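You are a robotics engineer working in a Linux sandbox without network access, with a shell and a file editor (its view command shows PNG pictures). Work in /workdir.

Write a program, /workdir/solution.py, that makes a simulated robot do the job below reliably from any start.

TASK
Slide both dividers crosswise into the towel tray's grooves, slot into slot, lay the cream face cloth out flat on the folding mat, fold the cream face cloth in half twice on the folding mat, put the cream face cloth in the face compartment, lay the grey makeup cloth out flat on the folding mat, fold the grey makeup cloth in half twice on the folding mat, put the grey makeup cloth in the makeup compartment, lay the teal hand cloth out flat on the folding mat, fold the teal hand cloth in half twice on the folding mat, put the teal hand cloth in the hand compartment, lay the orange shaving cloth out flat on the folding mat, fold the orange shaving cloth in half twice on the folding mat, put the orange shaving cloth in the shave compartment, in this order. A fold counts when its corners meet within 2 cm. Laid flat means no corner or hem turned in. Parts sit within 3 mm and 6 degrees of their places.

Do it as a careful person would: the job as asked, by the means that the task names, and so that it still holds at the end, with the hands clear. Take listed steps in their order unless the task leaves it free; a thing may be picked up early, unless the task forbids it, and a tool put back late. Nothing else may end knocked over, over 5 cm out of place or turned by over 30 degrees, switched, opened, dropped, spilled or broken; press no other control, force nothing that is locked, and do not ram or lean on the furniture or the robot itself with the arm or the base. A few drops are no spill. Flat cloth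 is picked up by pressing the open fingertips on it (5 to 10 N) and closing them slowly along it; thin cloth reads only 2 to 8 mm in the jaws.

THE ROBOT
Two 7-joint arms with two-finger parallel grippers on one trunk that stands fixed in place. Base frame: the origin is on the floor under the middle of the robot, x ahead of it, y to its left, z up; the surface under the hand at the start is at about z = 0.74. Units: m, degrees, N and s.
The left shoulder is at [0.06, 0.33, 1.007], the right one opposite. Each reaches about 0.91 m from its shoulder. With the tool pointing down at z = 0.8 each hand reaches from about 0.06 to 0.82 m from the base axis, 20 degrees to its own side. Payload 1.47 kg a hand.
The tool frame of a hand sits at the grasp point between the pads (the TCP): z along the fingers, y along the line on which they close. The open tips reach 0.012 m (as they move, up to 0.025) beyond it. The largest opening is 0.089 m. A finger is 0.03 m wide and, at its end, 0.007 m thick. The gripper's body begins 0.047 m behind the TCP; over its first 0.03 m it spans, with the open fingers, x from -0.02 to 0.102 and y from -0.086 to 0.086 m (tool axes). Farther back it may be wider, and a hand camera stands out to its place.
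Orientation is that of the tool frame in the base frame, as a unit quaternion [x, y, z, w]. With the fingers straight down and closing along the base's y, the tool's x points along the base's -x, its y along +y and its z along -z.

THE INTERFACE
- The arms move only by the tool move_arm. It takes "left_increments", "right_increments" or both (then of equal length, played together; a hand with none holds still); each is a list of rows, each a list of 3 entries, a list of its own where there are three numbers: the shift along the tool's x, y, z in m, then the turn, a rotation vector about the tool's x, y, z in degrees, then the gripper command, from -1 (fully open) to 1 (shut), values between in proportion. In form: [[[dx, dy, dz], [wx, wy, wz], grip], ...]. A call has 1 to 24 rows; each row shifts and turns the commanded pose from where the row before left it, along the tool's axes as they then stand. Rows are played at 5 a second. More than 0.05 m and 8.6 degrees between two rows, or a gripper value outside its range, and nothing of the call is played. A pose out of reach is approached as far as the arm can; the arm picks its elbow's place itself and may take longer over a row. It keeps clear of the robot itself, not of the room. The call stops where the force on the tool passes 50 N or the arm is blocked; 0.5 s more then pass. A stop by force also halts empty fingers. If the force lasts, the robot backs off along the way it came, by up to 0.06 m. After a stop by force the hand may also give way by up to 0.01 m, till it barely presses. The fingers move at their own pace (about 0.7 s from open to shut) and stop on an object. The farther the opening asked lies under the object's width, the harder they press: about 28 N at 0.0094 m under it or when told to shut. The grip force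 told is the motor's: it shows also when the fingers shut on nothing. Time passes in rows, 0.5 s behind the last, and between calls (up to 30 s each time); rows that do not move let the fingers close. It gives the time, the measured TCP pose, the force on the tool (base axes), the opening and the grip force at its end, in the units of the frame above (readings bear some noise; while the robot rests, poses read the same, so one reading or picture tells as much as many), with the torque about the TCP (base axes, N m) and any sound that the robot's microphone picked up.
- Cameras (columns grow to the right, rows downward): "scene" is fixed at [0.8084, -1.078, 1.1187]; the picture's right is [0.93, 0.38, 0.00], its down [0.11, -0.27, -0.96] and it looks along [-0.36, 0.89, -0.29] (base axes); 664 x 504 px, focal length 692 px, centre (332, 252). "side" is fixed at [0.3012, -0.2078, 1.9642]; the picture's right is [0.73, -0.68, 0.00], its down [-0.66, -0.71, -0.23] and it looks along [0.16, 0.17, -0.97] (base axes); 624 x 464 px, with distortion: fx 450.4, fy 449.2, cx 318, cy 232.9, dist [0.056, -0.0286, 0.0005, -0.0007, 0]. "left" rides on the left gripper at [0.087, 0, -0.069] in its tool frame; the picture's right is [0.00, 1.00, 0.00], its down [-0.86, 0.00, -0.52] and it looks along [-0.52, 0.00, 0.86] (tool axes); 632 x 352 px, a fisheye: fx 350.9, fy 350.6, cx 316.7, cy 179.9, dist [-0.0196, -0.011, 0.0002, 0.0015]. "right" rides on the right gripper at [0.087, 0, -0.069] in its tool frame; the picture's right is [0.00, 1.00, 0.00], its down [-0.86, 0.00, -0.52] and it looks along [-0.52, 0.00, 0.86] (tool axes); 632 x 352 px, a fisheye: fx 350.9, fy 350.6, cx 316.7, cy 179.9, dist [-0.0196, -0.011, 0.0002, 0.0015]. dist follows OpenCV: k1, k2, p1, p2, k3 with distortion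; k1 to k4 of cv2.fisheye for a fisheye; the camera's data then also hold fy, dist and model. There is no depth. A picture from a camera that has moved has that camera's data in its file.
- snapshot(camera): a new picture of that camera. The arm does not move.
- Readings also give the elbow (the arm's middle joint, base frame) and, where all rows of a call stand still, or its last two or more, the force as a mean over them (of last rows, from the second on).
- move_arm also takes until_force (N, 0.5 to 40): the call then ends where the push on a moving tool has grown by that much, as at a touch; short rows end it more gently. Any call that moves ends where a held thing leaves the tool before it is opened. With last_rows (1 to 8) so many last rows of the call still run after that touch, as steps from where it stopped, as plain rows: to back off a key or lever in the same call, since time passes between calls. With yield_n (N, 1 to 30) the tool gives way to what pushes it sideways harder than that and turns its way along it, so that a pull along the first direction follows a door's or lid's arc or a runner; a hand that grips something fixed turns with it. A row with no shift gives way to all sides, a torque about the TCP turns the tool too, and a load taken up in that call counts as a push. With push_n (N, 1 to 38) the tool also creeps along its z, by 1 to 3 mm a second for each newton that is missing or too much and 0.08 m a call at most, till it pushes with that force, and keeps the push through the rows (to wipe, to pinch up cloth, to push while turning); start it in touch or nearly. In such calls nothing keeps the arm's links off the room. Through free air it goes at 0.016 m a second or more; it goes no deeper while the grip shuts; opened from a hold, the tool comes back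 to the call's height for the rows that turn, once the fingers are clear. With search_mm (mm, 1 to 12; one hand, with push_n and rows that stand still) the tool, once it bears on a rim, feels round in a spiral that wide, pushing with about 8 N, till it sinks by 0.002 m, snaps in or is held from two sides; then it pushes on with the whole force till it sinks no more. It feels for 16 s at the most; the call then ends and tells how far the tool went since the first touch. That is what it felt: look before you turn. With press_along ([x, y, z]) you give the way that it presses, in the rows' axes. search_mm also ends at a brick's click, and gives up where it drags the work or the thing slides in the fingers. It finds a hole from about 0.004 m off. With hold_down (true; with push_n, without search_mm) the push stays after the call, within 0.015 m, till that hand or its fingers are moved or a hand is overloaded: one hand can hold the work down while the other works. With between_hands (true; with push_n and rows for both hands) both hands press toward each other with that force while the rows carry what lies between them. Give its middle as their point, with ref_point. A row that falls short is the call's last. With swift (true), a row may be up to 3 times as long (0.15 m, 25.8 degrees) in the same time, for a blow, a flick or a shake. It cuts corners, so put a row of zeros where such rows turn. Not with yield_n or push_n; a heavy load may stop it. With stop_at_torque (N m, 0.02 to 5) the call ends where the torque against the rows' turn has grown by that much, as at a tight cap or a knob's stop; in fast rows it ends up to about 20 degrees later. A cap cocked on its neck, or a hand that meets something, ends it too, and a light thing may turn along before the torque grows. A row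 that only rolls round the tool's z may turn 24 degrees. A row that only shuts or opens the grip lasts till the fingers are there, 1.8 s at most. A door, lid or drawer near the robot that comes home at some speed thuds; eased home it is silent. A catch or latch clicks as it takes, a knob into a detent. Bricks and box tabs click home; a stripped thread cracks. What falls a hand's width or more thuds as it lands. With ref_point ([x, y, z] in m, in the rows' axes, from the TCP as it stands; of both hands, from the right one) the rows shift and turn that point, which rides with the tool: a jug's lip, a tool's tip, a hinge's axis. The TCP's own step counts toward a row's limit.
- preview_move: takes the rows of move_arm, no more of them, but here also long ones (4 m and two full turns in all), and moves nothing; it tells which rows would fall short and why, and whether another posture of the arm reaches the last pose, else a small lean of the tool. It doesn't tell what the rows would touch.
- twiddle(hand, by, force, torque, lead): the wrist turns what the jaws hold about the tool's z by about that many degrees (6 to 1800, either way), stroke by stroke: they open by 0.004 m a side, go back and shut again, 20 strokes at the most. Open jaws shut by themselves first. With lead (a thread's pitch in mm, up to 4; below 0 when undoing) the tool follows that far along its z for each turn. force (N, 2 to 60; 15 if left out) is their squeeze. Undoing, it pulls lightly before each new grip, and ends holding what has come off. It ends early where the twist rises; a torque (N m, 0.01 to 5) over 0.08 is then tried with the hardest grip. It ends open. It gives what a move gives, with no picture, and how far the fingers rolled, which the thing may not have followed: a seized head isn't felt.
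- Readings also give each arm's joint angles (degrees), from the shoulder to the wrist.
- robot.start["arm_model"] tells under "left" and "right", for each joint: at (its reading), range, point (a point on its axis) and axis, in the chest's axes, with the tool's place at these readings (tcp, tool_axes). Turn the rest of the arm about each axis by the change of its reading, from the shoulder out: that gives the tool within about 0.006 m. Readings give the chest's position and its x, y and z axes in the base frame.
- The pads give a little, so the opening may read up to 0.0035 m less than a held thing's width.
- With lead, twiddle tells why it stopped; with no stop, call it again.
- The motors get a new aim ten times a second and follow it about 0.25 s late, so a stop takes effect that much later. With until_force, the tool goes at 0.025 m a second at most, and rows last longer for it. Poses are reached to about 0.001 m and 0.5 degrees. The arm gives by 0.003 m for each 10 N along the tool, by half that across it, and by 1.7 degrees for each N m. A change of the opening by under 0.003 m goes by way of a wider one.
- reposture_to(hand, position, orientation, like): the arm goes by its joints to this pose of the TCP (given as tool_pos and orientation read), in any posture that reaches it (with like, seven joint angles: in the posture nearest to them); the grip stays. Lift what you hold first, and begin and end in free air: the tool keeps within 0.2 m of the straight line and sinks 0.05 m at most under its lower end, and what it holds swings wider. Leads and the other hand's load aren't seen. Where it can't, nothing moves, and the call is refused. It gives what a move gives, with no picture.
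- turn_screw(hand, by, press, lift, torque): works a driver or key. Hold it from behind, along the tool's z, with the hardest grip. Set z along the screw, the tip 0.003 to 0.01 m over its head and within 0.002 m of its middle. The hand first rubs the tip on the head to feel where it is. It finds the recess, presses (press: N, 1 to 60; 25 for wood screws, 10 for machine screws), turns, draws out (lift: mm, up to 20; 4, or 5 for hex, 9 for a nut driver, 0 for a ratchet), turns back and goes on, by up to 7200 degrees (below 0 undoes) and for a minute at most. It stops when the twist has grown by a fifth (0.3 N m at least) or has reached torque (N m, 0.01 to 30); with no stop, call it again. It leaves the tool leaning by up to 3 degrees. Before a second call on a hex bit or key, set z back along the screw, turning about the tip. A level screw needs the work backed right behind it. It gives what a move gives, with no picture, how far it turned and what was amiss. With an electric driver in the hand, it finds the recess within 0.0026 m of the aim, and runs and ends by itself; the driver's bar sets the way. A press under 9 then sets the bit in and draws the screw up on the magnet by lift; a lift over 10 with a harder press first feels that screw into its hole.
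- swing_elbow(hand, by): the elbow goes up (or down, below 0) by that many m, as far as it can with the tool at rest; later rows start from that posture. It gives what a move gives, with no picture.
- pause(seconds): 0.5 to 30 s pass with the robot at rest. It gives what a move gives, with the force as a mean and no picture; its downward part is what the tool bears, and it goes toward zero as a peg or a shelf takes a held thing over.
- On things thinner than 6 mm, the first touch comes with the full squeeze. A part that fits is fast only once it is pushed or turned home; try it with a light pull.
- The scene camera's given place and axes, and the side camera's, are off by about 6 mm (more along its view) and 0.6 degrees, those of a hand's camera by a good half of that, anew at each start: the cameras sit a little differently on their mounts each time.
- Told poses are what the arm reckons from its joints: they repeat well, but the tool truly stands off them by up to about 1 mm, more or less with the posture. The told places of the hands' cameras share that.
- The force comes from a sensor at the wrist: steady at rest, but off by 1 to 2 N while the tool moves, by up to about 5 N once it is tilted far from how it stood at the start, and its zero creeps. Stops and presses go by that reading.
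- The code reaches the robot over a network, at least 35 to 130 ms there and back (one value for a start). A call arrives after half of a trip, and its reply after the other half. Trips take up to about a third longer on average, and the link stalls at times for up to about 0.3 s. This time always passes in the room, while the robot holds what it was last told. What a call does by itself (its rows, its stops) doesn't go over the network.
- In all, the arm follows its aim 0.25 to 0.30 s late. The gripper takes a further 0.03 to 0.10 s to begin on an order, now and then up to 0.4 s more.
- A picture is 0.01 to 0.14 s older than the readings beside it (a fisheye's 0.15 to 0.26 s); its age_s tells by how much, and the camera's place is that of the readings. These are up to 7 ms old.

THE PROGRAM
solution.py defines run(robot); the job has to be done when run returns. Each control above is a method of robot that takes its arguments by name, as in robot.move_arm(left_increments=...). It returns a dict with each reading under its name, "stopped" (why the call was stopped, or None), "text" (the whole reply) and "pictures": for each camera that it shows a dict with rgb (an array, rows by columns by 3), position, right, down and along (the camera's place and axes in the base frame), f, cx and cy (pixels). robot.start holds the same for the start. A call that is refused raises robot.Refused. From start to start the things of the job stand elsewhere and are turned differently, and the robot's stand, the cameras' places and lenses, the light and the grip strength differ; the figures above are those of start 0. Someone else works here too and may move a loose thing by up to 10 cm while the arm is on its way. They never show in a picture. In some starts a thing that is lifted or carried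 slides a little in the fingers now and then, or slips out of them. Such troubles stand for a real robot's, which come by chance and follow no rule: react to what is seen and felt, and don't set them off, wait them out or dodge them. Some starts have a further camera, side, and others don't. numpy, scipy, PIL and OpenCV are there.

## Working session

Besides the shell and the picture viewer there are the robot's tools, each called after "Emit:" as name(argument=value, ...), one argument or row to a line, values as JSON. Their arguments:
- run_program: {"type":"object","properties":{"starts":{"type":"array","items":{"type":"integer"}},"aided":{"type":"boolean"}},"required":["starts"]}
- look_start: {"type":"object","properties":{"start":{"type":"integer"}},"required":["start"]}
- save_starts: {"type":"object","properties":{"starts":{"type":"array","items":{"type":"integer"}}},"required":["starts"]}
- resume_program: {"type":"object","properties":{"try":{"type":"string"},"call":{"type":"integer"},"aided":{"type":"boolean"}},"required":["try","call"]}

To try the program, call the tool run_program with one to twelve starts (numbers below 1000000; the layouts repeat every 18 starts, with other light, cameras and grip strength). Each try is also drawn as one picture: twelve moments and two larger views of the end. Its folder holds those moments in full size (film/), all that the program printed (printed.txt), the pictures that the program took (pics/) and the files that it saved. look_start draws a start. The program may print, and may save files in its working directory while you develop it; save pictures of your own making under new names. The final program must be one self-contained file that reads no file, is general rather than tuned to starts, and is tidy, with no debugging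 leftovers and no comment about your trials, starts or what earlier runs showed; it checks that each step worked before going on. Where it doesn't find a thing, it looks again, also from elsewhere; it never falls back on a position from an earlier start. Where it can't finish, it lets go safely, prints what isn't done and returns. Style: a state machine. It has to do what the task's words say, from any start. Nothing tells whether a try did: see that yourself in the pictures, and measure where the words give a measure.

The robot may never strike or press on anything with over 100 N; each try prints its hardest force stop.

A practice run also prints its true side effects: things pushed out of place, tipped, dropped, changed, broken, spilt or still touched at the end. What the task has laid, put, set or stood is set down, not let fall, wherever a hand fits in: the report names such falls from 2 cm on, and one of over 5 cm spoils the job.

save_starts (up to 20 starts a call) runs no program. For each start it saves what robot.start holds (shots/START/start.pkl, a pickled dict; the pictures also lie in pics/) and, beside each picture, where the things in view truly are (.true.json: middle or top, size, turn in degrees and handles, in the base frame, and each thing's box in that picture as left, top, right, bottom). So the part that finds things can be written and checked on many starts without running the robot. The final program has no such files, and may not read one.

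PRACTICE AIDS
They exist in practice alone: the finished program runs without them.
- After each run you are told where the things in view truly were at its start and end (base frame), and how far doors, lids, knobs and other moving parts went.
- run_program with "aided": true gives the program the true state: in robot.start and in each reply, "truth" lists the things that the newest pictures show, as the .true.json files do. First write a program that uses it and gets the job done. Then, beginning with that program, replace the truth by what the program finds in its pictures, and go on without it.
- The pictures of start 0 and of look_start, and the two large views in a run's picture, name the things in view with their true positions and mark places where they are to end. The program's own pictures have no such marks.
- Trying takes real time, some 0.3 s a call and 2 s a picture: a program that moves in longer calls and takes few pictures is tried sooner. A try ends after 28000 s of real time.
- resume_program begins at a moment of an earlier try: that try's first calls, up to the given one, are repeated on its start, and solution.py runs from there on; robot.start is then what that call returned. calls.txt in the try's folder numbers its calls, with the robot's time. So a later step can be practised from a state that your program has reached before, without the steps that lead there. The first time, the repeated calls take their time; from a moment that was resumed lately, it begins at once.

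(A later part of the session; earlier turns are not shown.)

Emit:
run_program(
  starts=[4020,4021,4022,4023,4024,4025,4026,4027,4028,4029,4030,4031],
)

```text
start 4020: the program ran to its end; ended at 744 s after 363 calls; force stops 0; side effects: none; picture: runs/052_start4020/film.png
truly, at the start (base frame, m): short tray divider middle [0.695, -0.37, 0.766], turned -90.0 degrees; long tray divider middle [0.735, -0.37, 0.766], turned -90.0 degrees; cream face cloth middle [0.379, 0.375, 0.76], its own corners [[0.305, 0.316, 0.743], [0.398, 0.337, 0.742], [0.469, 0.337, 0.747], [0.328, 0.493, 0.747]], 37% lying open; folding mat top [0.415, 0.05, 0.743], turned -90.0 degrees; face compartment top [0.389, -0.255, 0.745], turned -90.0 degrees; grey makeup cloth middle [0.667, 0.405, 0.758], its own corners [[0.722, 0.332, 0.743], [0.743, 0.43, 0.744], [0.726, 0.495, 0.743], [0.543, 0.369, 0.748]], 40% lying open; makeup compartment top [0.389, -0.426, 0.745], turned -90.0 degrees; teal hand cloth middle [0.699, 0.193, 0.763], its own corners [[0.702, 0.278, 0.745], [0.76, 0.186, 0.747], [0.577, 0.157, 0.743], [0.696, 0.222, 0.784]], 25% lying open; hand compartment top [0.57, -0.255, 0.745], turned -90.0 degrees; orange shaving cloth middle [0.68, -0.044, 0.759], its own corners [[0.616, 0.023, 0.745], [0.635, -0.066, 0.743], [0.637, -0.133, 0.744], [0.798, 0.009, 0.747]], 36% lying open; shave compartment top [0.57, -0.426, 0.745], turned -90.0 degrees; bamboo towel tray middle [0.48, -0.34, 0.76], turned -90.0 degrees
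truly, at the end (base frame, m): short tray divider middle [0.482, -0.348, 0.767], turned -90.0 degrees; long tray divider middle [0.481, -0.347, 0.767], turned 0.0 degrees; cream face cloth middle [0.386, -0.264, 0.758], its own corners [[0.336, -0.205, 0.766], [0.334, -0.194, 0.761], [0.329, -0.194, 0.754], [0.325, -0.202, 0.748]], 26% lying open; folding mat top [0.415, 0.05, 0.743], turned -90.0 degrees; face compartment top [0.391, -0.262, 0.745], turned -90.0 degrees; grey makeup cloth middle [0.385, -0.436, 0.758], its own corners [[0.328, -0.371, 0.76], [0.32, -0.373, 0.754], [0.32, -0.379, 0.748], [0.329, -0.38, 0.765]], 26% lying open; makeup compartment top [0.39, -0.433, 0.745], turned -90.0 degrees; teal hand cloth middle [0.564, -0.265, 0.757], its own corners [[0.509, -0.2, 0.762], [0.503, -0.196, 0.754], [0.498, -0.208, 0.748], [0.51, -0.208, 0.767]], 27% lying open; hand compartment top [0.572, -0.262, 0.745], turned -90.0 degrees; orange shaving cloth middle [0.567, -0.434, 0.758], its own corners [[0.503, -0.378, 0.748], [0.508, -0.383, 0.765], [0.507, -0.37, 0.759], [0.503, -0.371, 0.754]], 26% lying open; shave compartment top [0.571, -0.433, 0.745], turned -90.0 degrees; bamboo towel tray middle [0.481, -0.348, 0.76], turned -90.0 degrees
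Done: the dividers sit and the four cloths are stowed.

start 4021: the program ran to its end; ended at 1664 s after 749 calls; force stops 0; side effects: none; picture: runs/052_start4021/film.png
truly, at the start (base frame, m): short tray divider middle [0.695, -0.37, 0.766], turned -90.0 degrees; long tray divider middle [0.735, -0.37, 0.766], turned -90.0 degrees; cream face cloth middle [0.386, 0.378, 0.76], its own corners [[0.307, 0.332, 0.743], [0.401, 0.318, 0.744], [0.463, 0.316, 0.743], [0.359, 0.507, 0.749]], 38% lying open; folding mat top [0.415, 0.05, 0.743], turned -90.0 degrees; face compartment top [0.389, -0.255, 0.745], turned -90.0 degrees; grey makeup cloth middle [0.711, 0.396, 0.759], its own corners [[0.75, 0.306, 0.743], [0.752, 0.404, 0.743], [0.771, 0.479, 0.746], [0.582, 0.377, 0.749]], 37% lying open; makeup compartment top [0.389, -0.426, 0.745], turned -90.0 degrees; teal hand cloth middle [0.672, 0.163, 0.758], its own corners [[0.676, 0.252, 0.749], [0.727, 0.16, 0.743], [0.54, 0.115, 0.746], [0.752, 0.082, 0.745]], 37% lying open; hand compartment top [0.57, -0.255, 0.745], turned -90.0 degrees; orange shaving cloth middle [0.646, -0.061, 0.759], its own corners [[0.585, 0.019, 0.743], [0.601, -0.076, 0.743], [0.6, -0.151, 0.745], [0.772, -0.018, 0.749]], 39% lying open; shave compartment top [0.57, -0.426, 0.745], turned -90.0 degrees; bamboo towel tray middle [0.48, -0.34, 0.76], turned -90.0 degrees
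truly, at the end (base frame, m): short tray divider middle [0.486, -0.348, 0.767], turned -90.0 degrees; long tray divider middle [0.486, -0.347, 0.767], turned 0.0 degrees; cream face cloth middle [0.393, -0.264, 0.759], its own corners [[0.336, -0.209, 0.765], [0.335, -0.193, 0.758], [0.333, -0.197, 0.752], [0.338, -0.203, 0.748]], 27% lying open; folding mat top [0.415, 0.05, 0.743], turned -90.0 degrees; face compartment top [0.395, -0.263, 0.745], turned -90.0 degrees; grey makeup cloth middle [0.395, -0.434, 0.758], its own corners [[0.341, -0.377, 0.766], [0.341, -0.365, 0.759], [0.33, -0.371, 0.753], [0.329, -0.378, 0.748]], 27% lying open; makeup compartment top [0.396, -0.434, 0.745], turned -90.0 degrees; teal hand cloth middle [0.572, -0.261, 0.759], its own corners [[0.534, -0.19, 0.754], [0.521, -0.188, 0.753], [0.518, -0.202, 0.766], [0.519, -0.2, 0.748]], 26% lying open; hand compartment top [0.576, -0.262, 0.745], turned -90.0 degrees; orange shaving cloth middle [0.577, -0.434, 0.758], its own corners [[0.517, -0.37, 0.752], [0.511, -0.38, 0.748], [0.518, -0.38, 0.766], [0.52, -0.366, 0.76]], 26% lying open; shave compartment top [0.577, -0.433, 0.745], turned -90.0 degrees; bamboo towel tray middle [0.486, -0.348, 0.76], turned -90.0 degrees
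Done: the dividers sit and the four cloths are stowed.

start 4022: the program ran to its end; ended at 1147 s after 530 calls; force stops 0; side effects: none; picture: runs/052_start4022/film.png
truly, at the start (base frame, m): short tray divider middle [0.745, -0.37, 0.766], turned -90.0 degrees; long tray divider middle [0.785, -0.37, 0.766], turned -90.0 degrees; cream face cloth middle [0.424, 0.329, 0.76], its own corners [[0.344, 0.283, 0.743], [0.433, 0.289, 0.743], [0.507, 0.273, 0.743], [0.39, 0.455, 0.749]], 38% lying open; folding mat top [0.465, 0.05, 0.743], turned -90.0 degrees; face compartment top [0.439, -0.255, 0.745], turned -90.0 degrees; grey makeup cloth middle [0.754, 0.41, 0.76], its own corners [[0.81, 0.337, 0.743], [0.792, 0.43, 0.742], [0.795, 0.499, 0.746], [0.633, 0.362, 0.749]], 37% lying open; makeup compartment top [0.439, -0.426, 0.745], turned -90.0 degrees; teal hand cloth middle [0.738, 0.182, 0.764], its own corners [[0.815, 0.28, 0.745], [0.811, 0.2, 0.743], [0.629, 0.15, 0.743], [0.691, 0.246, 0.743]], 26% lying open; hand compartment top [0.62, -0.255, 0.745], turned -90.0 degrees; orange shaving cloth middle [0.696, -0.061, 0.759], its own corners [[0.635, 0.019, 0.743], [0.651, -0.076, 0.743], [0.65, -0.151, 0.745], [0.822, -0.018, 0.749]], 39% lying open; shave compartment top [0.62, -0.426, 0.745], turned -90.0 degrees; bamboo towel tray middle [0.53, -0.34, 0.76], turned -90.0 degrees
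truly, at the end (base frame, m): short tray divider middle [0.535, -0.347, 0.767], turned -90.0 degrees; long tray divider middle [0.535, -0.346, 0.767], turned 0.0 degrees; cream face cloth middle [0.441, -0.264, 0.758], its own corners [[0.385, -0.209, 0.765], [0.385, -0.193, 0.759], [0.377, -0.203, 0.752], [0.376, -0.208, 0.748]], 26% lying open; folding mat top [0.465, 0.05, 0.743], turned -90.0 degrees; face compartment top [0.444, -0.262, 0.745], turned -90.0 degrees; grey makeup cloth middle [0.438, -0.436, 0.76], its own corners [[0.376, -0.379, 0.748], [0.383, -0.371, 0.754], [0.382, -0.373, 0.761], [0.38, -0.386, 0.779]], 25% lying open; makeup compartment top [0.445, -0.433, 0.745], turned -90.0 degrees; teal hand cloth middle [0.625, -0.263, 0.757], its own corners [[0.565, -0.197, 0.755], [0.563, -0.202, 0.761], [0.565, -0.211, 0.767], [0.559, -0.207, 0.749]], 27% lying open; hand compartment top [0.625, -0.261, 0.745], turned -90.0 degrees; orange shaving cloth middle [0.624, -0.433, 0.758], its own corners [[0.564, -0.38, 0.768], [0.558, -0.377, 0.748], [0.561, -0.371, 0.754], [0.566, -0.366, 0.759]], 27% lying open; shave compartment top [0.626, -0.432, 0.745], turned -90.0 degrees; bamboo towel tray middle [0.535, -0.347, 0.76], turned -90.0 degrees
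Done: the dividers sit and the four cloths are stowed.

start 4023: the program ran to its end; ended at 677 s after 331 calls; force stops 0; side effects: none; picture: runs/052_start4023/film.png
truly, at the start (base frame, m): short tray divider middle [0.695, -0.27, 0.766], turned -90.0 degrees; long tray divider middle [0.735, -0.27, 0.766], turned -90.0 degrees; cream face cloth middle [0.369, 0.462, 0.76], its own corners [[0.299, 0.405, 0.743], [0.392, 0.389, 0.744], [0.458, 0.413, 0.743], [0.321, 0.581, 0.747]], 37% lying open; folding mat top [0.415, 0.15, 0.743], turned -90.0 degrees; face compartment top [0.389, -0.155, 0.745], turned -90.0 degrees; grey makeup cloth middle [0.67, 0.499, 0.76], its own corners [[0.735, 0.417, 0.743], [0.708, 0.519, 0.743], [0.696, 0.594, 0.745], [0.547, 0.455, 0.749]], 35% lying open; makeup compartment top [0.389, -0.326, 0.745], turned -90.0 degrees; teal hand cloth middle [0.693, 0.275, 0.767], its own corners [[0.703, 0.355, 0.744], [0.749, 0.265, 0.743], [0.568, 0.242, 0.744], [0.679, 0.318, 0.791]], 24% lying open; hand compartment top [0.57, -0.155, 0.745], turned -90.0 degrees; orange shaving cloth middle [0.646, 0.039, 0.759], its own corners [[0.585, 0.119, 0.743], [0.601, 0.024, 0.743], [0.6, -0.051, 0.745], [0.772, 0.082, 0.749]], 39% lying open; shave compartment top [0.57, -0.326, 0.745], turned -90.0 degrees; bamboo towel tray middle [0.48, -0.24, 0.76], turned -90.0 degrees
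truly, at the end (base frame, m): short tray divider middle [0.482, -0.246, 0.767], turned -90.0 degrees; long tray divider middle [0.482, -0.245, 0.767], turned 0.0 degrees; cream face cloth middle [0.388, -0.158, 0.759], its own corners [[0.335, -0.101, 0.766], [0.335, -0.084, 0.759], [0.331, -0.094, 0.753], [0.331, -0.099, 0.748]], 27% lying open; folding mat top [0.415, 0.15, 0.743], turned -90.0 degrees; face compartment top [0.391, -0.16, 0.745], turned -90.0 degrees; grey makeup cloth middle [0.388, -0.331, 0.759], its own corners [[0.332, -0.278, 0.766], [0.33, -0.261, 0.758], [0.325, -0.27, 0.753], [0.329, -0.273, 0.748]], 27% lying open; makeup compartment top [0.391, -0.331, 0.745], turned -90.0 degrees; teal hand cloth middle [0.569, -0.16, 0.759], its own corners [[0.51, -0.096, 0.753], [0.516, -0.09, 0.758], [0.517, -0.103, 0.772], [0.506, -0.102, 0.748]], 27% lying open; hand compartment top [0.572, -0.161, 0.745], turned -90.0 degrees; orange shaving cloth middle [0.568, -0.333, 0.758], its own corners [[0.512, -0.264, 0.76], [0.511, -0.277, 0.768], [0.508, -0.275, 0.748], [0.513, -0.264, 0.754]], 26% lying open; shave compartment top [0.572, -0.332, 0.745], turned -90.0 degrees; bamboo towel tray middle [0.481, -0.246, 0.76], turned -90.0 degrees
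Done: the dividers sit and the four cloths are stowed.

start 4024: the program ran to its end; ended at 216 s after 188 calls; force stops 0; side effects: none; picture: runs/052_start4024/film.png
truly, at the start (base frame, m): short tray divider middle [0.695, -0.47, 0.766], turned -90.0 degrees; long tray divider middle [0.735, -0.47, 0.766], turned -90.0 degrees; cream face cloth middle [0.39, 0.271, 0.76], its own corners [[0.324, 0.208, 0.745], [0.406, 0.234, 0.743], [0.486, 0.24, 0.744], [0.332, 0.389, 0.75]], 36% lying open; folding mat top [0.415, -0.05, 0.743], turned -90.0 degrees; face compartment top [0.389, -0.355, 0.745], turned -90.0 degrees; grey makeup cloth middle [0.688, 0.335, 0.759], its own corners [[0.761, 0.271, 0.743], [0.722, 0.358, 0.742], [0.709, 0.426, 0.747], [0.578, 0.26, 0.748]], 36% lying open; makeup compartment top [0.389, -0.526, 0.745], turned -90.0 degrees; teal hand cloth middle [0.686, 0.085, 0.759], its own corners [[0.694, 0.181, 0.758], [0.75, 0.092, 0.743], [0.549, 0.059, 0.747], [0.768, 0.001, 0.746]], 39% lying open; hand compartment top [0.57, -0.355, 0.745], turned -90.0 degrees; orange shaving cloth middle [0.649, -0.137, 0.759], its own corners [[0.595, -0.063, 0.743], [0.577, -0.164, 0.744], [0.587, -0.221, 0.743], [0.771, -0.101, 0.748]], 38% lying open; shave compartment top [0.57, -0.526, 0.745], turned -90.0 degrees; bamboo towel tray middle [0.48, -0.44, 0.76], turned -90.0 degrees
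truly, at the end (base frame, m): short tray divider middle [0.478, -0.446, 0.767], turned -90.0 degrees; long tray divider middle [0.763, -0.47, 0.752], turned -90.0 degrees; cream face cloth middle [0.39, 0.271, 0.76], its own corners [[0.324, 0.208, 0.745], [0.406, 0.234, 0.743], [0.486, 0.24, 0.744], [0.332, 0.389, 0.75]], 36% lying open; folding mat top [0.415, -0.05, 0.743], turned -90.0 degrees; face compartment top [0.387, -0.359, 0.745], turned -90.0 degrees; grey makeup cloth middle [0.688, 0.335, 0.759], its own corners [[0.761, 0.271, 0.743], [0.722, 0.358, 0.742], [0.709, 0.426, 0.747], [0.578, 0.26, 0.748]], 36% lying open; makeup compartment top [0.387, -0.53, 0.745], turned -90.0 degrees; teal hand cloth middle [0.686, 0.085, 0.759], its own corners [[0.694, 0.181, 0.758], [0.75, 0.092, 0.743], [0.549, 0.059, 0.747], [0.768, 0.001, 0.746]], 39% lying open; hand compartment top [0.568, -0.36, 0.745], turned -90.0 degrees; orange shaving cloth middle [0.649, -0.137, 0.759], its own corners [[0.595, -0.063, 0.743], [0.577, -0.164, 0.744], [0.587, -0.221, 0.743], [0.771, -0.101, 0.748]], 38% lying open; shave compartment top [0.568, -0.531, 0.745], turned -90.0 degrees; bamboo towel tray middle [0.478, -0.445, 0.76], turned -90.0 degrees
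Not done: the long divider, the cream cloth, the grey cloth, the teal cloth, the orange cloth - no success at the step take_divider

start 4025: the program ran to its end; ended at 692 s after 329 calls; force stops 0; side effects: none; picture: runs/052_start4025/film.png
truly, at the start (base frame, m): short tray divider middle [0.645, -0.27, 0.766], turned -90.0 degrees; long tray divider middle [0.685, -0.27, 0.766], turned -90.0 degrees; cream face cloth middle [0.336, 0.432, 0.759], its own corners [[0.27, 0.365, 0.743], [0.356, 0.397, 0.742], [0.433, 0.41, 0.745], [0.274, 0.548, 0.75]], 36% lying open; folding mat top [0.365, 0.15, 0.743], turned -90.0 degrees; face compartment top [0.339, -0.155, 0.745], turned -90.0 degrees; grey makeup cloth middle [0.648, 0.498, 0.76], its own corners [[0.701, 0.423, 0.743], [0.687, 0.514, 0.743], [0.691, 0.585, 0.748], [0.531, 0.451, 0.749]], 37% lying open; makeup compartment top [0.339, -0.326, 0.745], turned -90.0 degrees; teal hand cloth middle [0.633, 0.289, 0.762], its own corners [[0.635, 0.364, 0.746], [0.694, 0.279, 0.743], [0.502, 0.245, 0.749], [0.71, 0.31, 0.77]], 25% lying open; hand compartment top [0.52, -0.155, 0.745], turned -90.0 degrees; orange shaving cloth middle [0.596, 0.039, 0.759], its own corners [[0.535, 0.119, 0.743], [0.551, 0.024, 0.743], [0.55, -0.051, 0.745], [0.722, 0.082, 0.749]], 39% lying open; shave compartment top [0.52, -0.326, 0.745], turned -90.0 degrees; bamboo towel tray middle [0.43, -0.24, 0.76], turned -90.0 degrees
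truly, at the end (base frame, m): short tray divider middle [0.438, -0.245, 0.767], turned -90.0 degrees; long tray divider middle [0.438, -0.245, 0.767], turned 0.0 degrees; cream face cloth middle [0.343, -0.159, 0.759], its own corners [[0.292, -0.1, 0.765], [0.291, -0.085, 0.758], [0.287, -0.093, 0.752], [0.284, -0.099, 0.748]], 27% lying open; folding mat top [0.365, 0.15, 0.743], turned -90.0 degrees; face compartment top [0.346, -0.16, 0.745], turned -90.0 degrees; grey makeup cloth middle [0.346, -0.333, 0.758], its own corners [[0.288, -0.279, 0.766], [0.29, -0.265, 0.759], [0.284, -0.274, 0.753], [0.28, -0.278, 0.749]], 27% lying open; makeup compartment top [0.347, -0.331, 0.745], turned -90.0 degrees; teal hand cloth middle [0.525, -0.158, 0.758], its own corners [[0.464, -0.104, 0.766], [0.472, -0.093, 0.749], [0.465, -0.092, 0.754], [0.468, -0.089, 0.76]], 26% lying open; hand compartment top [0.527, -0.159, 0.745], turned -90.0 degrees; orange shaving cloth middle [0.526, -0.331, 0.758], its own corners [[0.469, -0.275, 0.765], [0.474, -0.259, 0.76], [0.473, -0.264, 0.752], [0.469, -0.27, 0.748]], 26% lying open; shave compartment top [0.528, -0.33, 0.745], turned -90.0 degrees; bamboo towel tray middle [0.437, -0.245, 0.76], turned -90.0 degrees
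Done: the dividers sit and the four cloths are stowed.

start 4026: the program ran to its end; ended at 739 s after 341 calls; force stops 0; side effects: none; picture: runs/052_start4026/film.png
truly, at the start (base frame, m): short tray divider middle [0.695, -0.37, 0.766], turned -90.0 degrees; long tray divider middle [0.735, -0.37, 0.766], turned -90.0 degrees; cream face cloth middle [0.394, 0.348, 0.759], its own corners [[0.314, 0.286, 0.743], [0.412, 0.312, 0.742], [0.49, 0.313, 0.746], [0.343, 0.471, 0.748]], 38% lying open; folding mat top [0.415, 0.05, 0.743], turned -90.0 degrees; face compartment top [0.389, -0.255, 0.745], turned -90.0 degrees; grey makeup cloth middle [0.703, 0.374, 0.759], its own corners [[0.756, 0.299, 0.743], [0.755, 0.401, 0.744], [0.748, 0.463, 0.743], [0.589, 0.323, 0.747]], 37% lying open; makeup compartment top [0.389, -0.426, 0.745], turned -90.0 degrees; teal hand cloth middle [0.672, 0.163, 0.758], its own corners [[0.676, 0.252, 0.749], [0.727, 0.16, 0.743], [0.54, 0.115, 0.746], [0.752, 0.082, 0.745]], 37% lying open; hand compartment top [0.57, -0.255, 0.745], turned -90.0 degrees; orange shaving cloth middle [0.646, -0.061, 0.759], its own corners [[0.585, 0.019, 0.743], [0.601, -0.076, 0.743], [0.6, -0.151, 0.745], [0.772, -0.018, 0.749]], 39% lying open; shave compartment top [0.57, -0.426, 0.745], turned -90.0 degrees; bamboo towel tray middle [0.48, -0.34, 0.76], turned -90.0 degrees
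truly, at the end (base frame, m): short tray divider middle [0.486, -0.346, 0.767], turned -90.0 degrees; long tray divider middle [0.486, -0.345, 0.767], turned 0.0 degrees; cream face cloth middle [0.394, -0.264, 0.759], its own corners [[0.339, -0.21, 0.767], [0.338, -0.195, 0.758], [0.328, -0.205, 0.753], [0.328, -0.207, 0.748]], 26% lying open; folding mat top [0.415, 0.05, 0.743], turned -90.0 degrees; face compartment top [0.395, -0.26, 0.745], turned -90.0 degrees; grey makeup cloth middle [0.389, -0.431, 0.758], its own corners [[0.322, -0.368, 0.759], [0.325, -0.37, 0.753], [0.325, -0.38, 0.748], [0.325, -0.38, 0.765]], 27% lying open; makeup compartment top [0.395, -0.431, 0.745], turned -90.0 degrees; teal hand cloth middle [0.573, -0.262, 0.758], its own corners [[0.52, -0.204, 0.766], [0.518, -0.195, 0.76], [0.516, -0.193, 0.753], [0.51, -0.205, 0.748]], 27% lying open; hand compartment top [0.576, -0.26, 0.745], turned -90.0 degrees; orange shaving cloth middle [0.574, -0.433, 0.758], its own corners [[0.514, -0.373, 0.748], [0.514, -0.365, 0.753], [0.516, -0.366, 0.759], [0.515, -0.377, 0.768]], 26% lying open; shave compartment top [0.576, -0.431, 0.745], turned -90.0 degrees; bamboo towel tray middle [0.485, -0.346, 0.76], turned -90.0 degrees
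Done: the dividers sit and the four cloths are stowed.

start 4027: the program ran to its end; ended at 1593 s after 715 calls; force stops 0; side effects: none; picture: runs/052_start4027/film.png
truly, at the start (base frame, m): short tray divider middle [0.695, -0.37, 0.766], turned -90.0 degrees; long tray divider middle [0.735, -0.37, 0.766], turned -90.0 degrees; cream face cloth middle [0.366, 0.338, 0.759], its own corners [[0.294, 0.284, 0.743], [0.393, 0.267, 0.744], [0.458, 0.285, 0.743], [0.33, 0.457, 0.748]], 37% lying open; folding mat top [0.415, 0.05, 0.743], turned -90.0 degrees; face compartment top [0.389, -0.255, 0.745], turned -90.0 degrees; grey makeup cloth middle [0.714, 0.391, 0.76], its own corners [[0.777, 0.313, 0.743], [0.752, 0.406, 0.742], [0.741, 0.488, 0.745], [0.603, 0.328, 0.748]], 36% lying open; makeup compartment top [0.389, -0.426, 0.745], turned -90.0 degrees; teal hand cloth middle [0.672, 0.163, 0.758], its own corners [[0.676, 0.252, 0.749], [0.727, 0.16, 0.743], [0.54, 0.115, 0.746], [0.752, 0.082, 0.745]], 37% lying open; hand compartment top [0.57, -0.255, 0.745], turned -90.0 degrees; orange shaving cloth middle [0.646, -0.061, 0.759], its own corners [[0.585, 0.019, 0.743], [0.601, -0.076, 0.743], [0.6, -0.151, 0.745], [0.772, -0.018, 0.749]], 39% lying open; shave compartment top [0.57, -0.426, 0.745], turned -90.0 degrees; bamboo towel tray middle [0.48, -0.34, 0.76], turned -90.0 degrees
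truly, at the end (base frame, m): short tray divider middle [0.481, -0.348, 0.767], turned -90.0 degrees; long tray divider middle [0.481, -0.347, 0.767], turned 0.0 degrees; cream face cloth middle [0.385, -0.264, 0.758], its own corners [[0.329, -0.194, 0.753], [0.326, -0.202, 0.748], [0.333, -0.207, 0.766], [0.33, -0.196, 0.759]], 26% lying open; folding mat top [0.415, 0.05, 0.743], turned -90.0 degrees; face compartment top [0.39, -0.262, 0.745], turned -90.0 degrees; grey makeup cloth middle [0.385, -0.435, 0.758], its own corners [[0.332, -0.379, 0.766], [0.33, -0.368, 0.759], [0.325, -0.369, 0.752], [0.323, -0.376, 0.748]], 25% lying open; makeup compartment top [0.39, -0.433, 0.745], turned -90.0 degrees; teal hand cloth middle [0.566, -0.267, 0.757], its own corners [[0.509, -0.2, 0.759], [0.512, -0.192, 0.754], [0.509, -0.203, 0.748], [0.511, -0.209, 0.769]], 27% lying open; hand compartment top [0.571, -0.262, 0.745], turned -90.0 degrees; orange shaving cloth middle [0.563, -0.436, 0.758], its own corners [[0.492, -0.384, 0.748], [0.506, -0.382, 0.766], [0.505, -0.371, 0.759], [0.494, -0.379, 0.753]], 28% lying open; shave compartment top [0.571, -0.433, 0.745], turned -90.0 degrees; bamboo towel tray middle [0.48, -0.348, 0.76], turned -90.0 degrees
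Done: the dividers sit and the four cloths are stowed.

start 4028: the program ran to its end; ended at 722 s after 352 calls; force stops 0; side effects: none; picture: runs/052_start4028/film.png
truly, at the start (base frame, m): short tray divider middle [0.695, -0.37, 0.766], turned -90.0 degrees; long tray divider middle [0.735, -0.37, 0.766], turned -90.0 degrees; cream face cloth middle [0.376, 0.374, 0.759], its own corners [[0.306, 0.32, 0.743], [0.402, 0.301, 0.744], [0.463, 0.316, 0.743], [0.341, 0.495, 0.748]], 37% lying open; folding mat top [0.415, 0.05, 0.743], turned -90.0 degrees; face compartment top [0.389, -0.255, 0.745], turned -90.0 degrees; grey makeup cloth middle [0.673, 0.418, 0.761], its own corners [[0.732, 0.34, 0.743], [0.712, 0.437, 0.742], [0.719, 0.505, 0.746], [0.553, 0.372, 0.747]], 36% lying open; makeup compartment top [0.389, -0.426, 0.745], turned -90.0 degrees; teal hand cloth middle [0.68, 0.174, 0.757], its own corners [[0.665, 0.262, 0.746], [0.734, 0.185, 0.743], [0.549, 0.108, 0.749], [0.779, 0.102, 0.746]], 39% lying open; hand compartment top [0.57, -0.255, 0.745], turned -90.0 degrees; orange shaving cloth middle [0.646, -0.061, 0.759], its own corners [[0.585, 0.019, 0.743], [0.601, -0.076, 0.743], [0.6, -0.151, 0.745], [0.772, -0.018, 0.749]], 39% lying open; shave compartment top [0.57, -0.426, 0.745], turned -90.0 degrees; bamboo towel tray middle [0.48, -0.34, 0.76], turned -90.0 degrees
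truly, at the end (base frame, m): short tray divider middle [0.484, -0.348, 0.767], turned -90.0 degrees; long tray divider middle [0.484, -0.348, 0.767], turned 0.0 degrees; cream face cloth middle [0.392, -0.268, 0.758], its own corners [[0.331, -0.218, 0.765], [0.331, -0.205, 0.76], [0.328, -0.206, 0.753], [0.328, -0.212, 0.748]], 26% lying open; folding mat top [0.415, 0.05, 0.743], turned -90.0 degrees; face compartment top [0.393, -0.263, 0.745], turned -90.0 degrees; grey makeup cloth middle [0.393, -0.442, 0.757], its own corners [[0.334, -0.378, 0.76], [0.333, -0.388, 0.767], [0.333, -0.384, 0.748], [0.331, -0.375, 0.754]], 26% lying open; makeup compartment top [0.393, -0.434, 0.745], turned -90.0 degrees; teal hand cloth middle [0.569, -0.267, 0.757], its own corners [[0.509, -0.202, 0.753], [0.516, -0.196, 0.76], [0.516, -0.209, 0.768], [0.505, -0.207, 0.748]], 27% lying open; hand compartment top [0.574, -0.263, 0.745], turned -90.0 degrees; orange shaving cloth middle [0.57, -0.439, 0.759], its own corners [[0.509, -0.375, 0.752], [0.507, -0.383, 0.748], [0.514, -0.385, 0.767], [0.511, -0.375, 0.76]], 26% lying open; shave compartment top [0.574, -0.434, 0.745], turned -90.0 degrees; bamboo towel tray middle [0.484, -0.348, 0.76], turned -90.0 degrees
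Done: the dividers sit and the four cloths are stowed.

start 4029: the program ran to its end; ended at 1630 s after 778 calls; force stops 0; side effects: none; picture: runs/052_start4029/film.png
truly, at the start (base frame, m): short tray divider middle [0.745, -0.32, 0.766], turned -90.0 degrees; long tray divider middle [0.785, -0.32, 0.766], turned -90.0 degrees; cream face cloth middle [0.45, 0.422, 0.761], its own corners [[0.38, 0.353, 0.743], [0.474, 0.386, 0.743], [0.547, 0.408, 0.745], [0.382, 0.534, 0.746]], 35% lying open; folding mat top [0.465, 0.1, 0.743], turned -90.0 degrees; face compartment top [0.439, -0.205, 0.745], turned -90.0 degrees; grey makeup cloth middle [0.732, 0.439, 0.758], its own corners [[0.759, 0.317, 0.744], [0.778, 0.452, 0.743], [0.775, 0.53, 0.746], [0.61, 0.399, 0.749]], 41% lying open; makeup compartment top [0.439, -0.376, 0.745], turned -90.0 degrees; teal hand cloth middle [0.722, 0.213, 0.758], its own corners [[0.726, 0.302, 0.749], [0.777, 0.21, 0.743], [0.59, 0.165, 0.746], [0.802, 0.132, 0.745]], 37% lying open; hand compartment top [0.62, -0.205, 0.745], turned -90.0 degrees; orange shaving cloth middle [0.696, -0.011, 0.759], its own corners [[0.635, 0.069, 0.743], [0.651, -0.026, 0.743], [0.65, -0.101, 0.745], [0.822, 0.032, 0.749]], 39% lying open; shave compartment top [0.62, -0.376, 0.745], turned -90.0 degrees
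truly, at the end (base frame, m): short tray divider middle [0.533, -0.298, 0.767], turned -90.0 degrees; long tray divider middle [0.533, -0.298, 0.767], turned 0.0 degrees; cream face cloth middle [0.438, -0.215, 0.758], its own corners [[0.376, -0.158, 0.748], [0.381, -0.158, 0.766], [0.376, -0.155, 0.76], [0.376, -0.147, 0.751]], 26% lying open; folding mat top [0.465, 0.1, 0.743], turned -90.0 degrees; face compartment top [0.442, -0.213, 0.745], turned -90.0 degrees; grey makeup cloth middle [0.439, -0.381, 0.758], its own corners [[0.382, -0.313, 0.763], [0.376, -0.319, 0.756], [0.382, -0.321, 0.749], [0.382, -0.328, 0.766]], 27% lying open; makeup compartment top [0.443, -0.384, 0.745], turned -90.0 degrees; teal hand cloth middle [0.619, -0.214, 0.758], its own corners [[0.559, -0.148, 0.752], [0.562, -0.154, 0.748], [0.559, -0.161, 0.766], [0.558, -0.15, 0.758]], 25% lying open; hand compartment top [0.623, -0.212, 0.745], turned -90.0 degrees; orange shaving cloth middle [0.618, -0.385, 0.758], its own corners [[0.555, -0.319, 0.753], [0.554, -0.327, 0.748], [0.56, -0.331, 0.767], [0.561, -0.318, 0.759]], 26% lying open; shave compartment top [0.624, -0.383, 0.745], turned -90.0 degrees; bamboo towel tray middle [0.533, -0.298, 0.76], turned -90.0 degrees
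Done: the dividers sit and the four cloths are stowed.

start 4030: the program ran to its end; ended at 1248 s after 552 calls; force stops 0; side effects: none; picture: runs/052_start4030/film.png
truly, at the start (base frame, m): short tray divider middle [0.695, -0.32, 0.766], turned -90.0 degrees; long tray divider middle [0.735, -0.32, 0.766], turned -90.0 degrees; cream face cloth middle [0.401, 0.401, 0.76], its own corners [[0.329, 0.329, 0.743], [0.423, 0.364, 0.743], [0.499, 0.387, 0.745], [0.328, 0.507, 0.749]], 35% lying open; folding mat top [0.415, 0.1, 0.743], turned -90.0 degrees; face compartment top [0.389, -0.205, 0.745], turned -90.0 degrees; grey makeup cloth middle [0.689, 0.469, 0.76], its own corners [[0.749, 0.384, 0.764], [0.731, 0.485, 0.743], [0.717, 0.567, 0.746], [0.582, 0.405, 0.749]], 35% lying open; makeup compartment top [0.389, -0.376, 0.745], turned -90.0 degrees; teal hand cloth middle [0.698, 0.219, 0.758], its own corners [[0.704, 0.313, 0.757], [0.749, 0.213, 0.743], [0.559, 0.175, 0.747], [0.776, 0.14, 0.743]], 37% lying open; hand compartment top [0.57, -0.205, 0.745], turned -90.0 degrees; orange shaving cloth middle [0.646, -0.011, 0.759], its own corners [[0.585, 0.069, 0.743], [0.601, -0.026, 0.743], [0.6, -0.101, 0.745], [0.772, 0.032, 0.749]], 39% lying open; shave compartment top [0.57, -0.376, 0.745], turned -90.0 degrees; bamboo towel tray middle [0.48, -0.29, 0.76], turned -90.0 degrees
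truly, at the end (base frame, m): short tray divider middle [0.484, -0.298, 0.767], turned -90.0 degrees; long tray divider middle [0.483, -0.297, 0.767], turned 0.0 degrees; cream face cloth middle [0.389, -0.216, 0.758], its own corners [[0.333, -0.153, 0.759], [0.331, -0.147, 0.752], [0.328, -0.154, 0.748], [0.335, -0.161, 0.765]], 27% lying open; folding mat top [0.415, 0.1, 0.743], turned -90.0 degrees; face compartment top [0.394, -0.212, 0.745], turned -90.0 degrees; grey makeup cloth middle [0.395, -0.384, 0.758], its own corners [[0.334, -0.319, 0.751], [0.331, -0.328, 0.748], [0.334, -0.332, 0.766], [0.336, -0.318, 0.761]], 26% lying open; makeup compartment top [0.392, -0.383, 0.745], turned -90.0 degrees; teal hand cloth middle [0.569, -0.215, 0.757], its own corners [[0.51, -0.151, 0.762], [0.509, -0.147, 0.754], [0.504, -0.159, 0.748], [0.511, -0.159, 0.767]], 26% lying open; hand compartment top [0.575, -0.213, 0.745], turned -90.0 degrees; orange shaving cloth middle [0.574, -0.388, 0.759], its own corners [[0.517, -0.324, 0.751], [0.511, -0.33, 0.749], [0.516, -0.335, 0.766], [0.514, -0.327, 0.76]], 27% lying open; shave compartment top [0.573, -0.384, 0.745], turned -90.0 degrees; bamboo towel tray middle [0.484, -0.298, 0.76], turned -90.0 degrees
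Done: the dividers sit and the four cloths are stowed.

start 4031: the program ran to its end; ended at 1499 s after 681 calls; force stops 0; side effects: none; picture: runs/052_start4031/film.png
truly, at the start (base frame, m): short tray divider middle [0.645, -0.27, 0.766], turned -90.0 degrees; long tray divider middle [0.685, -0.27, 0.766], turned -90.0 degrees; cream face cloth middle [0.328, 0.457, 0.759], its own corners [[0.256, 0.397, 0.743], [0.353, 0.396, 0.744], [0.414, 0.408, 0.743], [0.281, 0.578, 0.748]], 38% lying open; folding mat top [0.365, 0.15, 0.743], turned -90.0 degrees; face compartment top [0.34, -0.155, 0.745], turned -90.0 degrees; grey makeup cloth middle [0.654, 0.494, 0.759], its own corners [[0.708, 0.42, 0.743], [0.692, 0.505, 0.743], [0.701, 0.58, 0.744], [0.535, 0.443, 0.748]], 37% lying open; makeup compartment top [0.34, -0.325, 0.745], turned -90.0 degrees; teal hand cloth middle [0.624, 0.282, 0.758], its own corners [[0.635, 0.38, 0.751], [0.672, 0.273, 0.743], [0.487, 0.241, 0.746], [0.71, 0.195, 0.746]], 41% lying open; hand compartment top [0.521, -0.155, 0.745], turned -90.0 degrees; orange shaving cloth middle [0.596, 0.047, 0.76], its own corners [[0.536, 0.106, 0.744], [0.554, 0.032, 0.743], [0.553, -0.046, 0.746], [0.723, 0.087, 0.748]], 37% lying open; shave compartment top [0.521, -0.325, 0.745], turned -90.0 degrees; bamboo towel tray middle [0.43, -0.24, 0.76], turned -90.0 degrees
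truly, at the end (base frame, m): short tray divider middle [0.432, -0.247, 0.767], turned -90.0 degrees; long tray divider middle [0.431, -0.247, 0.767], turned 0.0 degrees; cream face cloth middle [0.327, -0.163, 0.757], its own corners [[0.265, -0.105, 0.748], [0.279, -0.101, 0.768], [0.271, -0.097, 0.76], [0.267, -0.091, 0.751]], 26% lying open; folding mat top [0.365, 0.15, 0.743], turned -90.0 degrees; face compartment top [0.34, -0.162, 0.745], turned -90.0 degrees; grey makeup cloth middle [0.339, -0.334, 0.758], its own corners [[0.278, -0.273, 0.753], [0.28, -0.264, 0.758], [0.293, -0.271, 0.767], [0.277, -0.28, 0.748]], 27% lying open; makeup compartment top [0.342, -0.333, 0.745], turned -90.0 degrees; teal hand cloth middle [0.517, -0.163, 0.758], its own corners [[0.459, -0.113, 0.766], [0.453, -0.101, 0.759], [0.453, -0.101, 0.753], [0.455, -0.108, 0.748]], 26% lying open; hand compartment top [0.521, -0.161, 0.745], turned -90.0 degrees; orange shaving cloth middle [0.518, -0.333, 0.757], its own corners [[0.452, -0.277, 0.748], [0.463, -0.274, 0.769], [0.463, -0.269, 0.76], [0.455, -0.266, 0.749]], 27% lying open; shave compartment top [0.523, -0.332, 0.745], turned -90.0 degrees; bamboo towel tray middle [0.432, -0.247, 0.76], turned -90.0 degrees
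Done: the dividers sit and the four cloths are stowed.
```

```bash
cd /workdir && ls runs | tail -14 && ls runs/052_start4024 runs/052_start4024/pics | head -100 && cat runs/052_start4024/printed.txt && cmp solution.py final_052.py && echo same
```

```text
051_start3208
051_start3209
052_start4020
052_start4021
052_start4022
052_start4023
052_start4024
052_start4025
052_start4026
052_start4027
052_start4028
052_start4029
052_start4030
052_start4031
runs/052_start4024:
calls.txt
film
film.png
pics
printed.txt
solution.py

runs/052_start4024/pics:
000_left.json
000_left.png
000_right.json
000_right.png
000_scene.json
000_scene.png
000_side.json
000_side.png
005_left.json
005_left.png
006_right.json
006_right.png
008_left.json
008_left.png
009_right.json
009_right.png
012_left.json
012_left.png
013_right.json
013_right.png
015_right.json
015_right.png
018_right.json
018_right.png
020_right.json
020_right.png
023_right.json
023_right.png
024_left.json
024_left.png
026_right.json
026_right.png
034_left.json
034_left.png
048_right.json
048_right.png
050_right.json
050_right.png
051_left.json
051_left.png
057_right.json
057_right.png
066_right.json
066_right.png
067_left.json
067_left.png
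069_right.json
069_right.png
071_right.json
071_right.png
072_left.json
072_left.png
075_right.json
075_right.png
077_right.json
077_right.png
078_left.json
078_left.png
080_right.json
080_right.png
083_right.json
083_right.png
084_left.json
084_left.png
086_right.json
086_right.png
088_left.json
088_left.png
089_right.json
089_right.png
092_right.json
092_right.png
093_left.json
093_left.png
095_right.json
095_right.png
097_right.json
097_right.png
098_left.json
098_left.png
101_right.json
101_right.png
103_right.json
103_right.png
104_left.json
104_left.png
106_right.json
106_right.png
109_right.json
109_right.png
110_left.json
Not done: the long divider, the cream cloth, the grey cloth, the teal cloth, the orange cloth - no success at the step take_divider
same
```

View /workdir/runs/052_start4024/film.png

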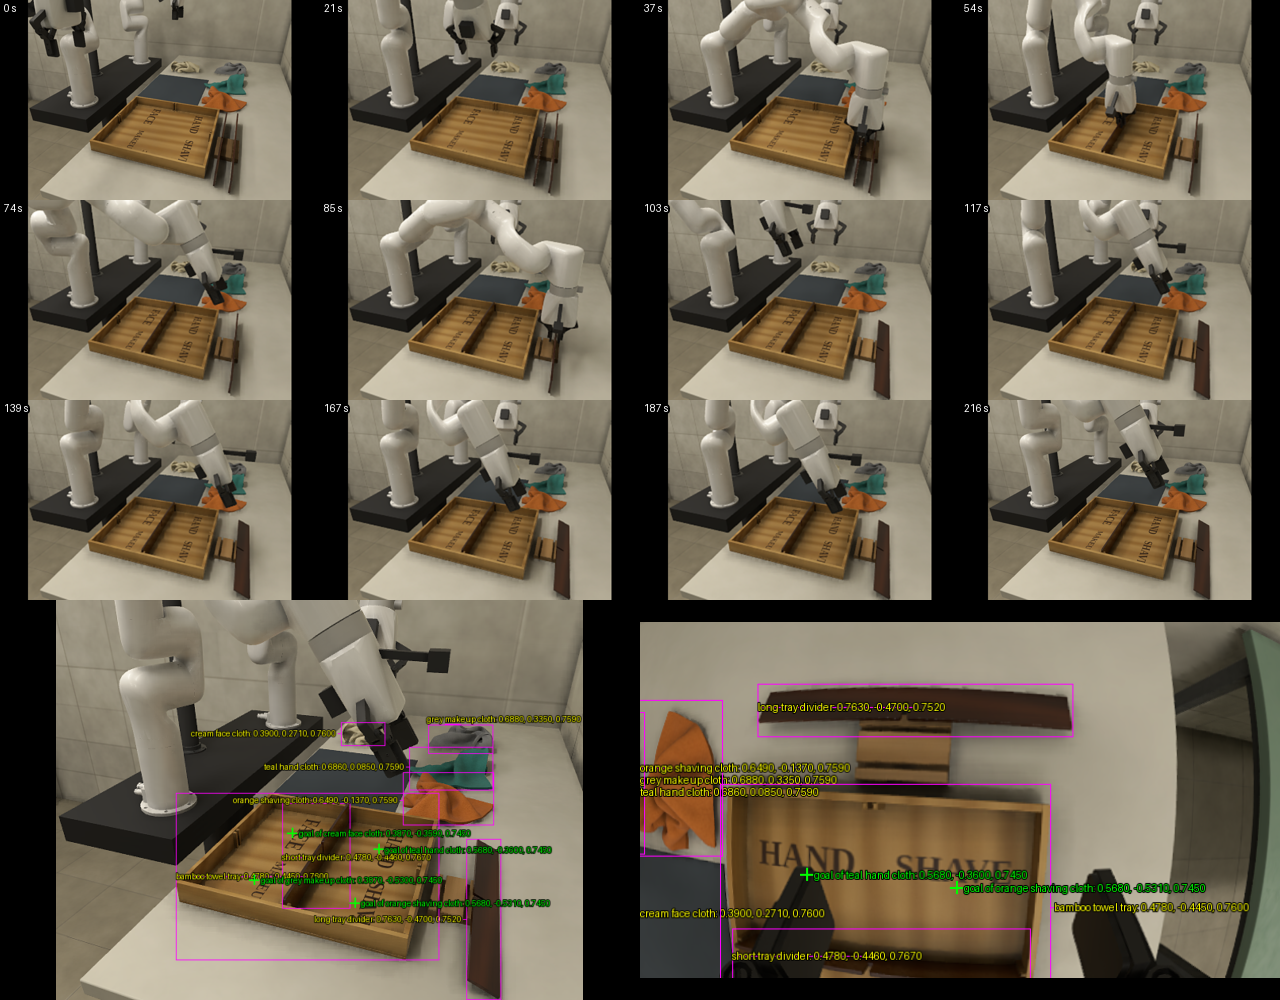

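```bash
cd /workdir && sed -n 44,72p runs/052_start4024/calls.txt | cut -c1-420; ls runs/052_start4024/film; grep -n "def take_divider" -A75 src/g_job*
```

```text
44 78.4 s reposture_to
45 79.3 s move_arm
46 79.5 s snapshot
47 81.8 s move_arm
48 85.0 s move_arm
49 86.5 s move_arm
50 88.6 s move_arm
51 90.9 s move_arm
52 91.0 s snapshot
53 91.1 s snapshot
54 93.0 s move_arm
55 93.1 s snapshot
56 95.0 s move_arm
57 95.1 s snapshot
58 95.3 s snapshot
59 97.0 s move_arm
60 97.1 s snapshot
61 98.8 s move_arm
62 98.9 s snapshot
63 99.0 s snapshot
64 100.7 s move_arm
65 100.8 s snapshot
66 102.5 s move_arm
67 102.6 s snapshot
68 102.8 s snapshot
69 104.9 s move_arm
70 105.0 s snapshot
71 107.5 s move_arm
72 107.6 s snapshot
00_0s.png
01_21s.png
02_37s.png
03_54s.png
04_74s.png
05_85s.png
06_103s.png
07_117s.png
08_139s.png
09_167s.png
10_187s.png
11_216s.png
188:    def take_divider(self):
189-        """Finds the divider near the place where it was last, or else searches the table, and lifts it by its middle."""
190-        def over_tray(edge):
191-            return self.tray.outside(edge.midline(1)).min() < 0
192-
193-        def measures(edge, name):
194-            return abs(2 * edge.half[0] - DIVIDERS[name]) < 0.006 and not over_tray(edge)
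195-
196-        arm, (centre, yaw) = self.arms["right"], self.stands[self.item]
197-        shift = np.array(LOOK_SHIFTS[self.misses % len(LOOK_SHIFTS)])
198-        centre = centre + shift * (1, 0.4)
199-        self.aim_at_tray()
200-        for _ in range(3):
201-            if self.mat.local(centre)[1] > -0.3:
202-                self.step_aside("left")
203-            view, = self.eyes.look("right", right=arm.overhead(centre, 0.93, arm.azimuth(centre, yaw + 90, 180), 31))
204-            edges = [edge for edge in top_edges(view, centre) if self.stands_loose(edge)
205-                     and not any(measures(edge, name) for name in DIVIDERS if name != self.item)]
206-            if not edges:
207-                break
208-            edge = min(edges, key=lambda e: abs(2 * e.half[0] - DIVIDERS[self.item]))
209-            if measures(edge, self.item) and abs(edge.local(view.place[:2])[1]) < 0.05:
210-                self.stands[self.item], self.misses = (edge.centre, edge.yaw), 0
211-                return State.INSERT_DIVIDER if self.lift_divider(edge.centre, edge.yaw) else State.TAKE_DIVIDER
212-            if edge.half[0] > 0.14 and distance(edge.centre, centre) < 0.02:
213-                # A divider that stands on the tray's rim is nearer to the camera and so looks too long.
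214-                rise = (view.place[2] - DIVIDER_Z) * (1 - DIVIDERS[self.item] / 2 / edge.half[0]) * over_tray(edge)
215-                taken = self.lift_divider(edge.centre, edge.yaw, np.clip(rise, 0, RIM_Z - TABLE_Z))
216-                return State.REGRIP_DIVIDER if taken else State.TAKE_DIVIDER
217-            centre, yaw = edge.centre, edge.yaw
218-        self.misses += 1
219-        if self.misses % len(LOOK_SHIFTS) == 0:
220-            self.stands[self.item] = self.eyes.spot_dividers(self.look_at_table())
221-        return State.TAKE_DIVIDER
222-
223-    def stands_loose(self, edge):
224-        """Whether a streak is neither one of the tray's walls nor a divider that already sits."""
225-        points = edge.midline(0.5)
226-        seated = self.item == "long" and np.abs(self.tray.local(points)[:, 0]).max() < 0.015
227-        return not seated and np.abs(self.tray.outside(points)).max() > 0.015
228-
229-    def lift_divider(self, centre, yaw, rise=0.0):
230-        arm, hands = self.arms["right"], self.hands
231-        az = wrap(yaw + 35, 180) - 35
232-        place = centre - GRIP_OFFSET[self.item] * direction(az)
233-        grip = pose(place, DIVIDER_Z + rise - GRIP_DEPTH, az, 0.019, arm.lean(place))
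234-        hands.travel(right=backed(grip, 0.062))
235-        if not hands.move(dict(right=grip, step=0.005), until_force=5) and hands.at["right"][2] > grip[2] + 0.014:
236-            return False
237-        grip = hands.at["right"]
238-        hands.move(dict(right=changed(grip, width=0), rows=2))
239-        if not 0.002 < hands.width("right") < 0.009:
240-            hands.move(dict(right=grip))
241-            return False
242-        hands.carry(dict(right=backed(hands.at["right"], 0.03), step=0.015),
243-                    dict(right=changed(hands.at["right"], z=0.845), step=0.025))
244-        return True
245-
246-    def insert_divider(self):
247-        """Wiggles one end into its groove, keeps it pushed against the wall, and wiggles the other end in."""
248-        hands, half = self.hands, DIVIDERS[self.item] / 2
249-        ahead, aside = DIP_OFFSETS[self.dips[self.item] % len(DIP_OFFSETS)]
250-
251-        def holding(farther, z, pitch, sway=0.0, **pace):
252-            """The leg that brings the divider's leading lower corner to this height, so much farther than it dips."""
253-            az = self.groove_azimuth()
254-            corner = self.tray.centre + (half + ahead + farther) * direction(az) + (aside + sway) * direction(az + 90)
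255-            p = pose(corner, z, az, 0, -pitch * direction(az))
256-            p[:3] -= rotation_of(p).apply([half + GRIP_OFFSET[self.item], 0, DIVIDER_HEIGHT - GRIP_DEPTH])
257-            return dict(right=p, **pace)
258-
259-        def wiggle(first, last, swings):
260-            return [holding(*stage, SWAY * np.sin(k * np.pi / 4), step=0.005)
261-                    for k, stage in enumerate(np.linspace(first, last, 8 * swings + 1))]
262-
263-        hover, dipped = holding(0, RIM_Z + 0.02, 5), RIM_Z - 0.014
```

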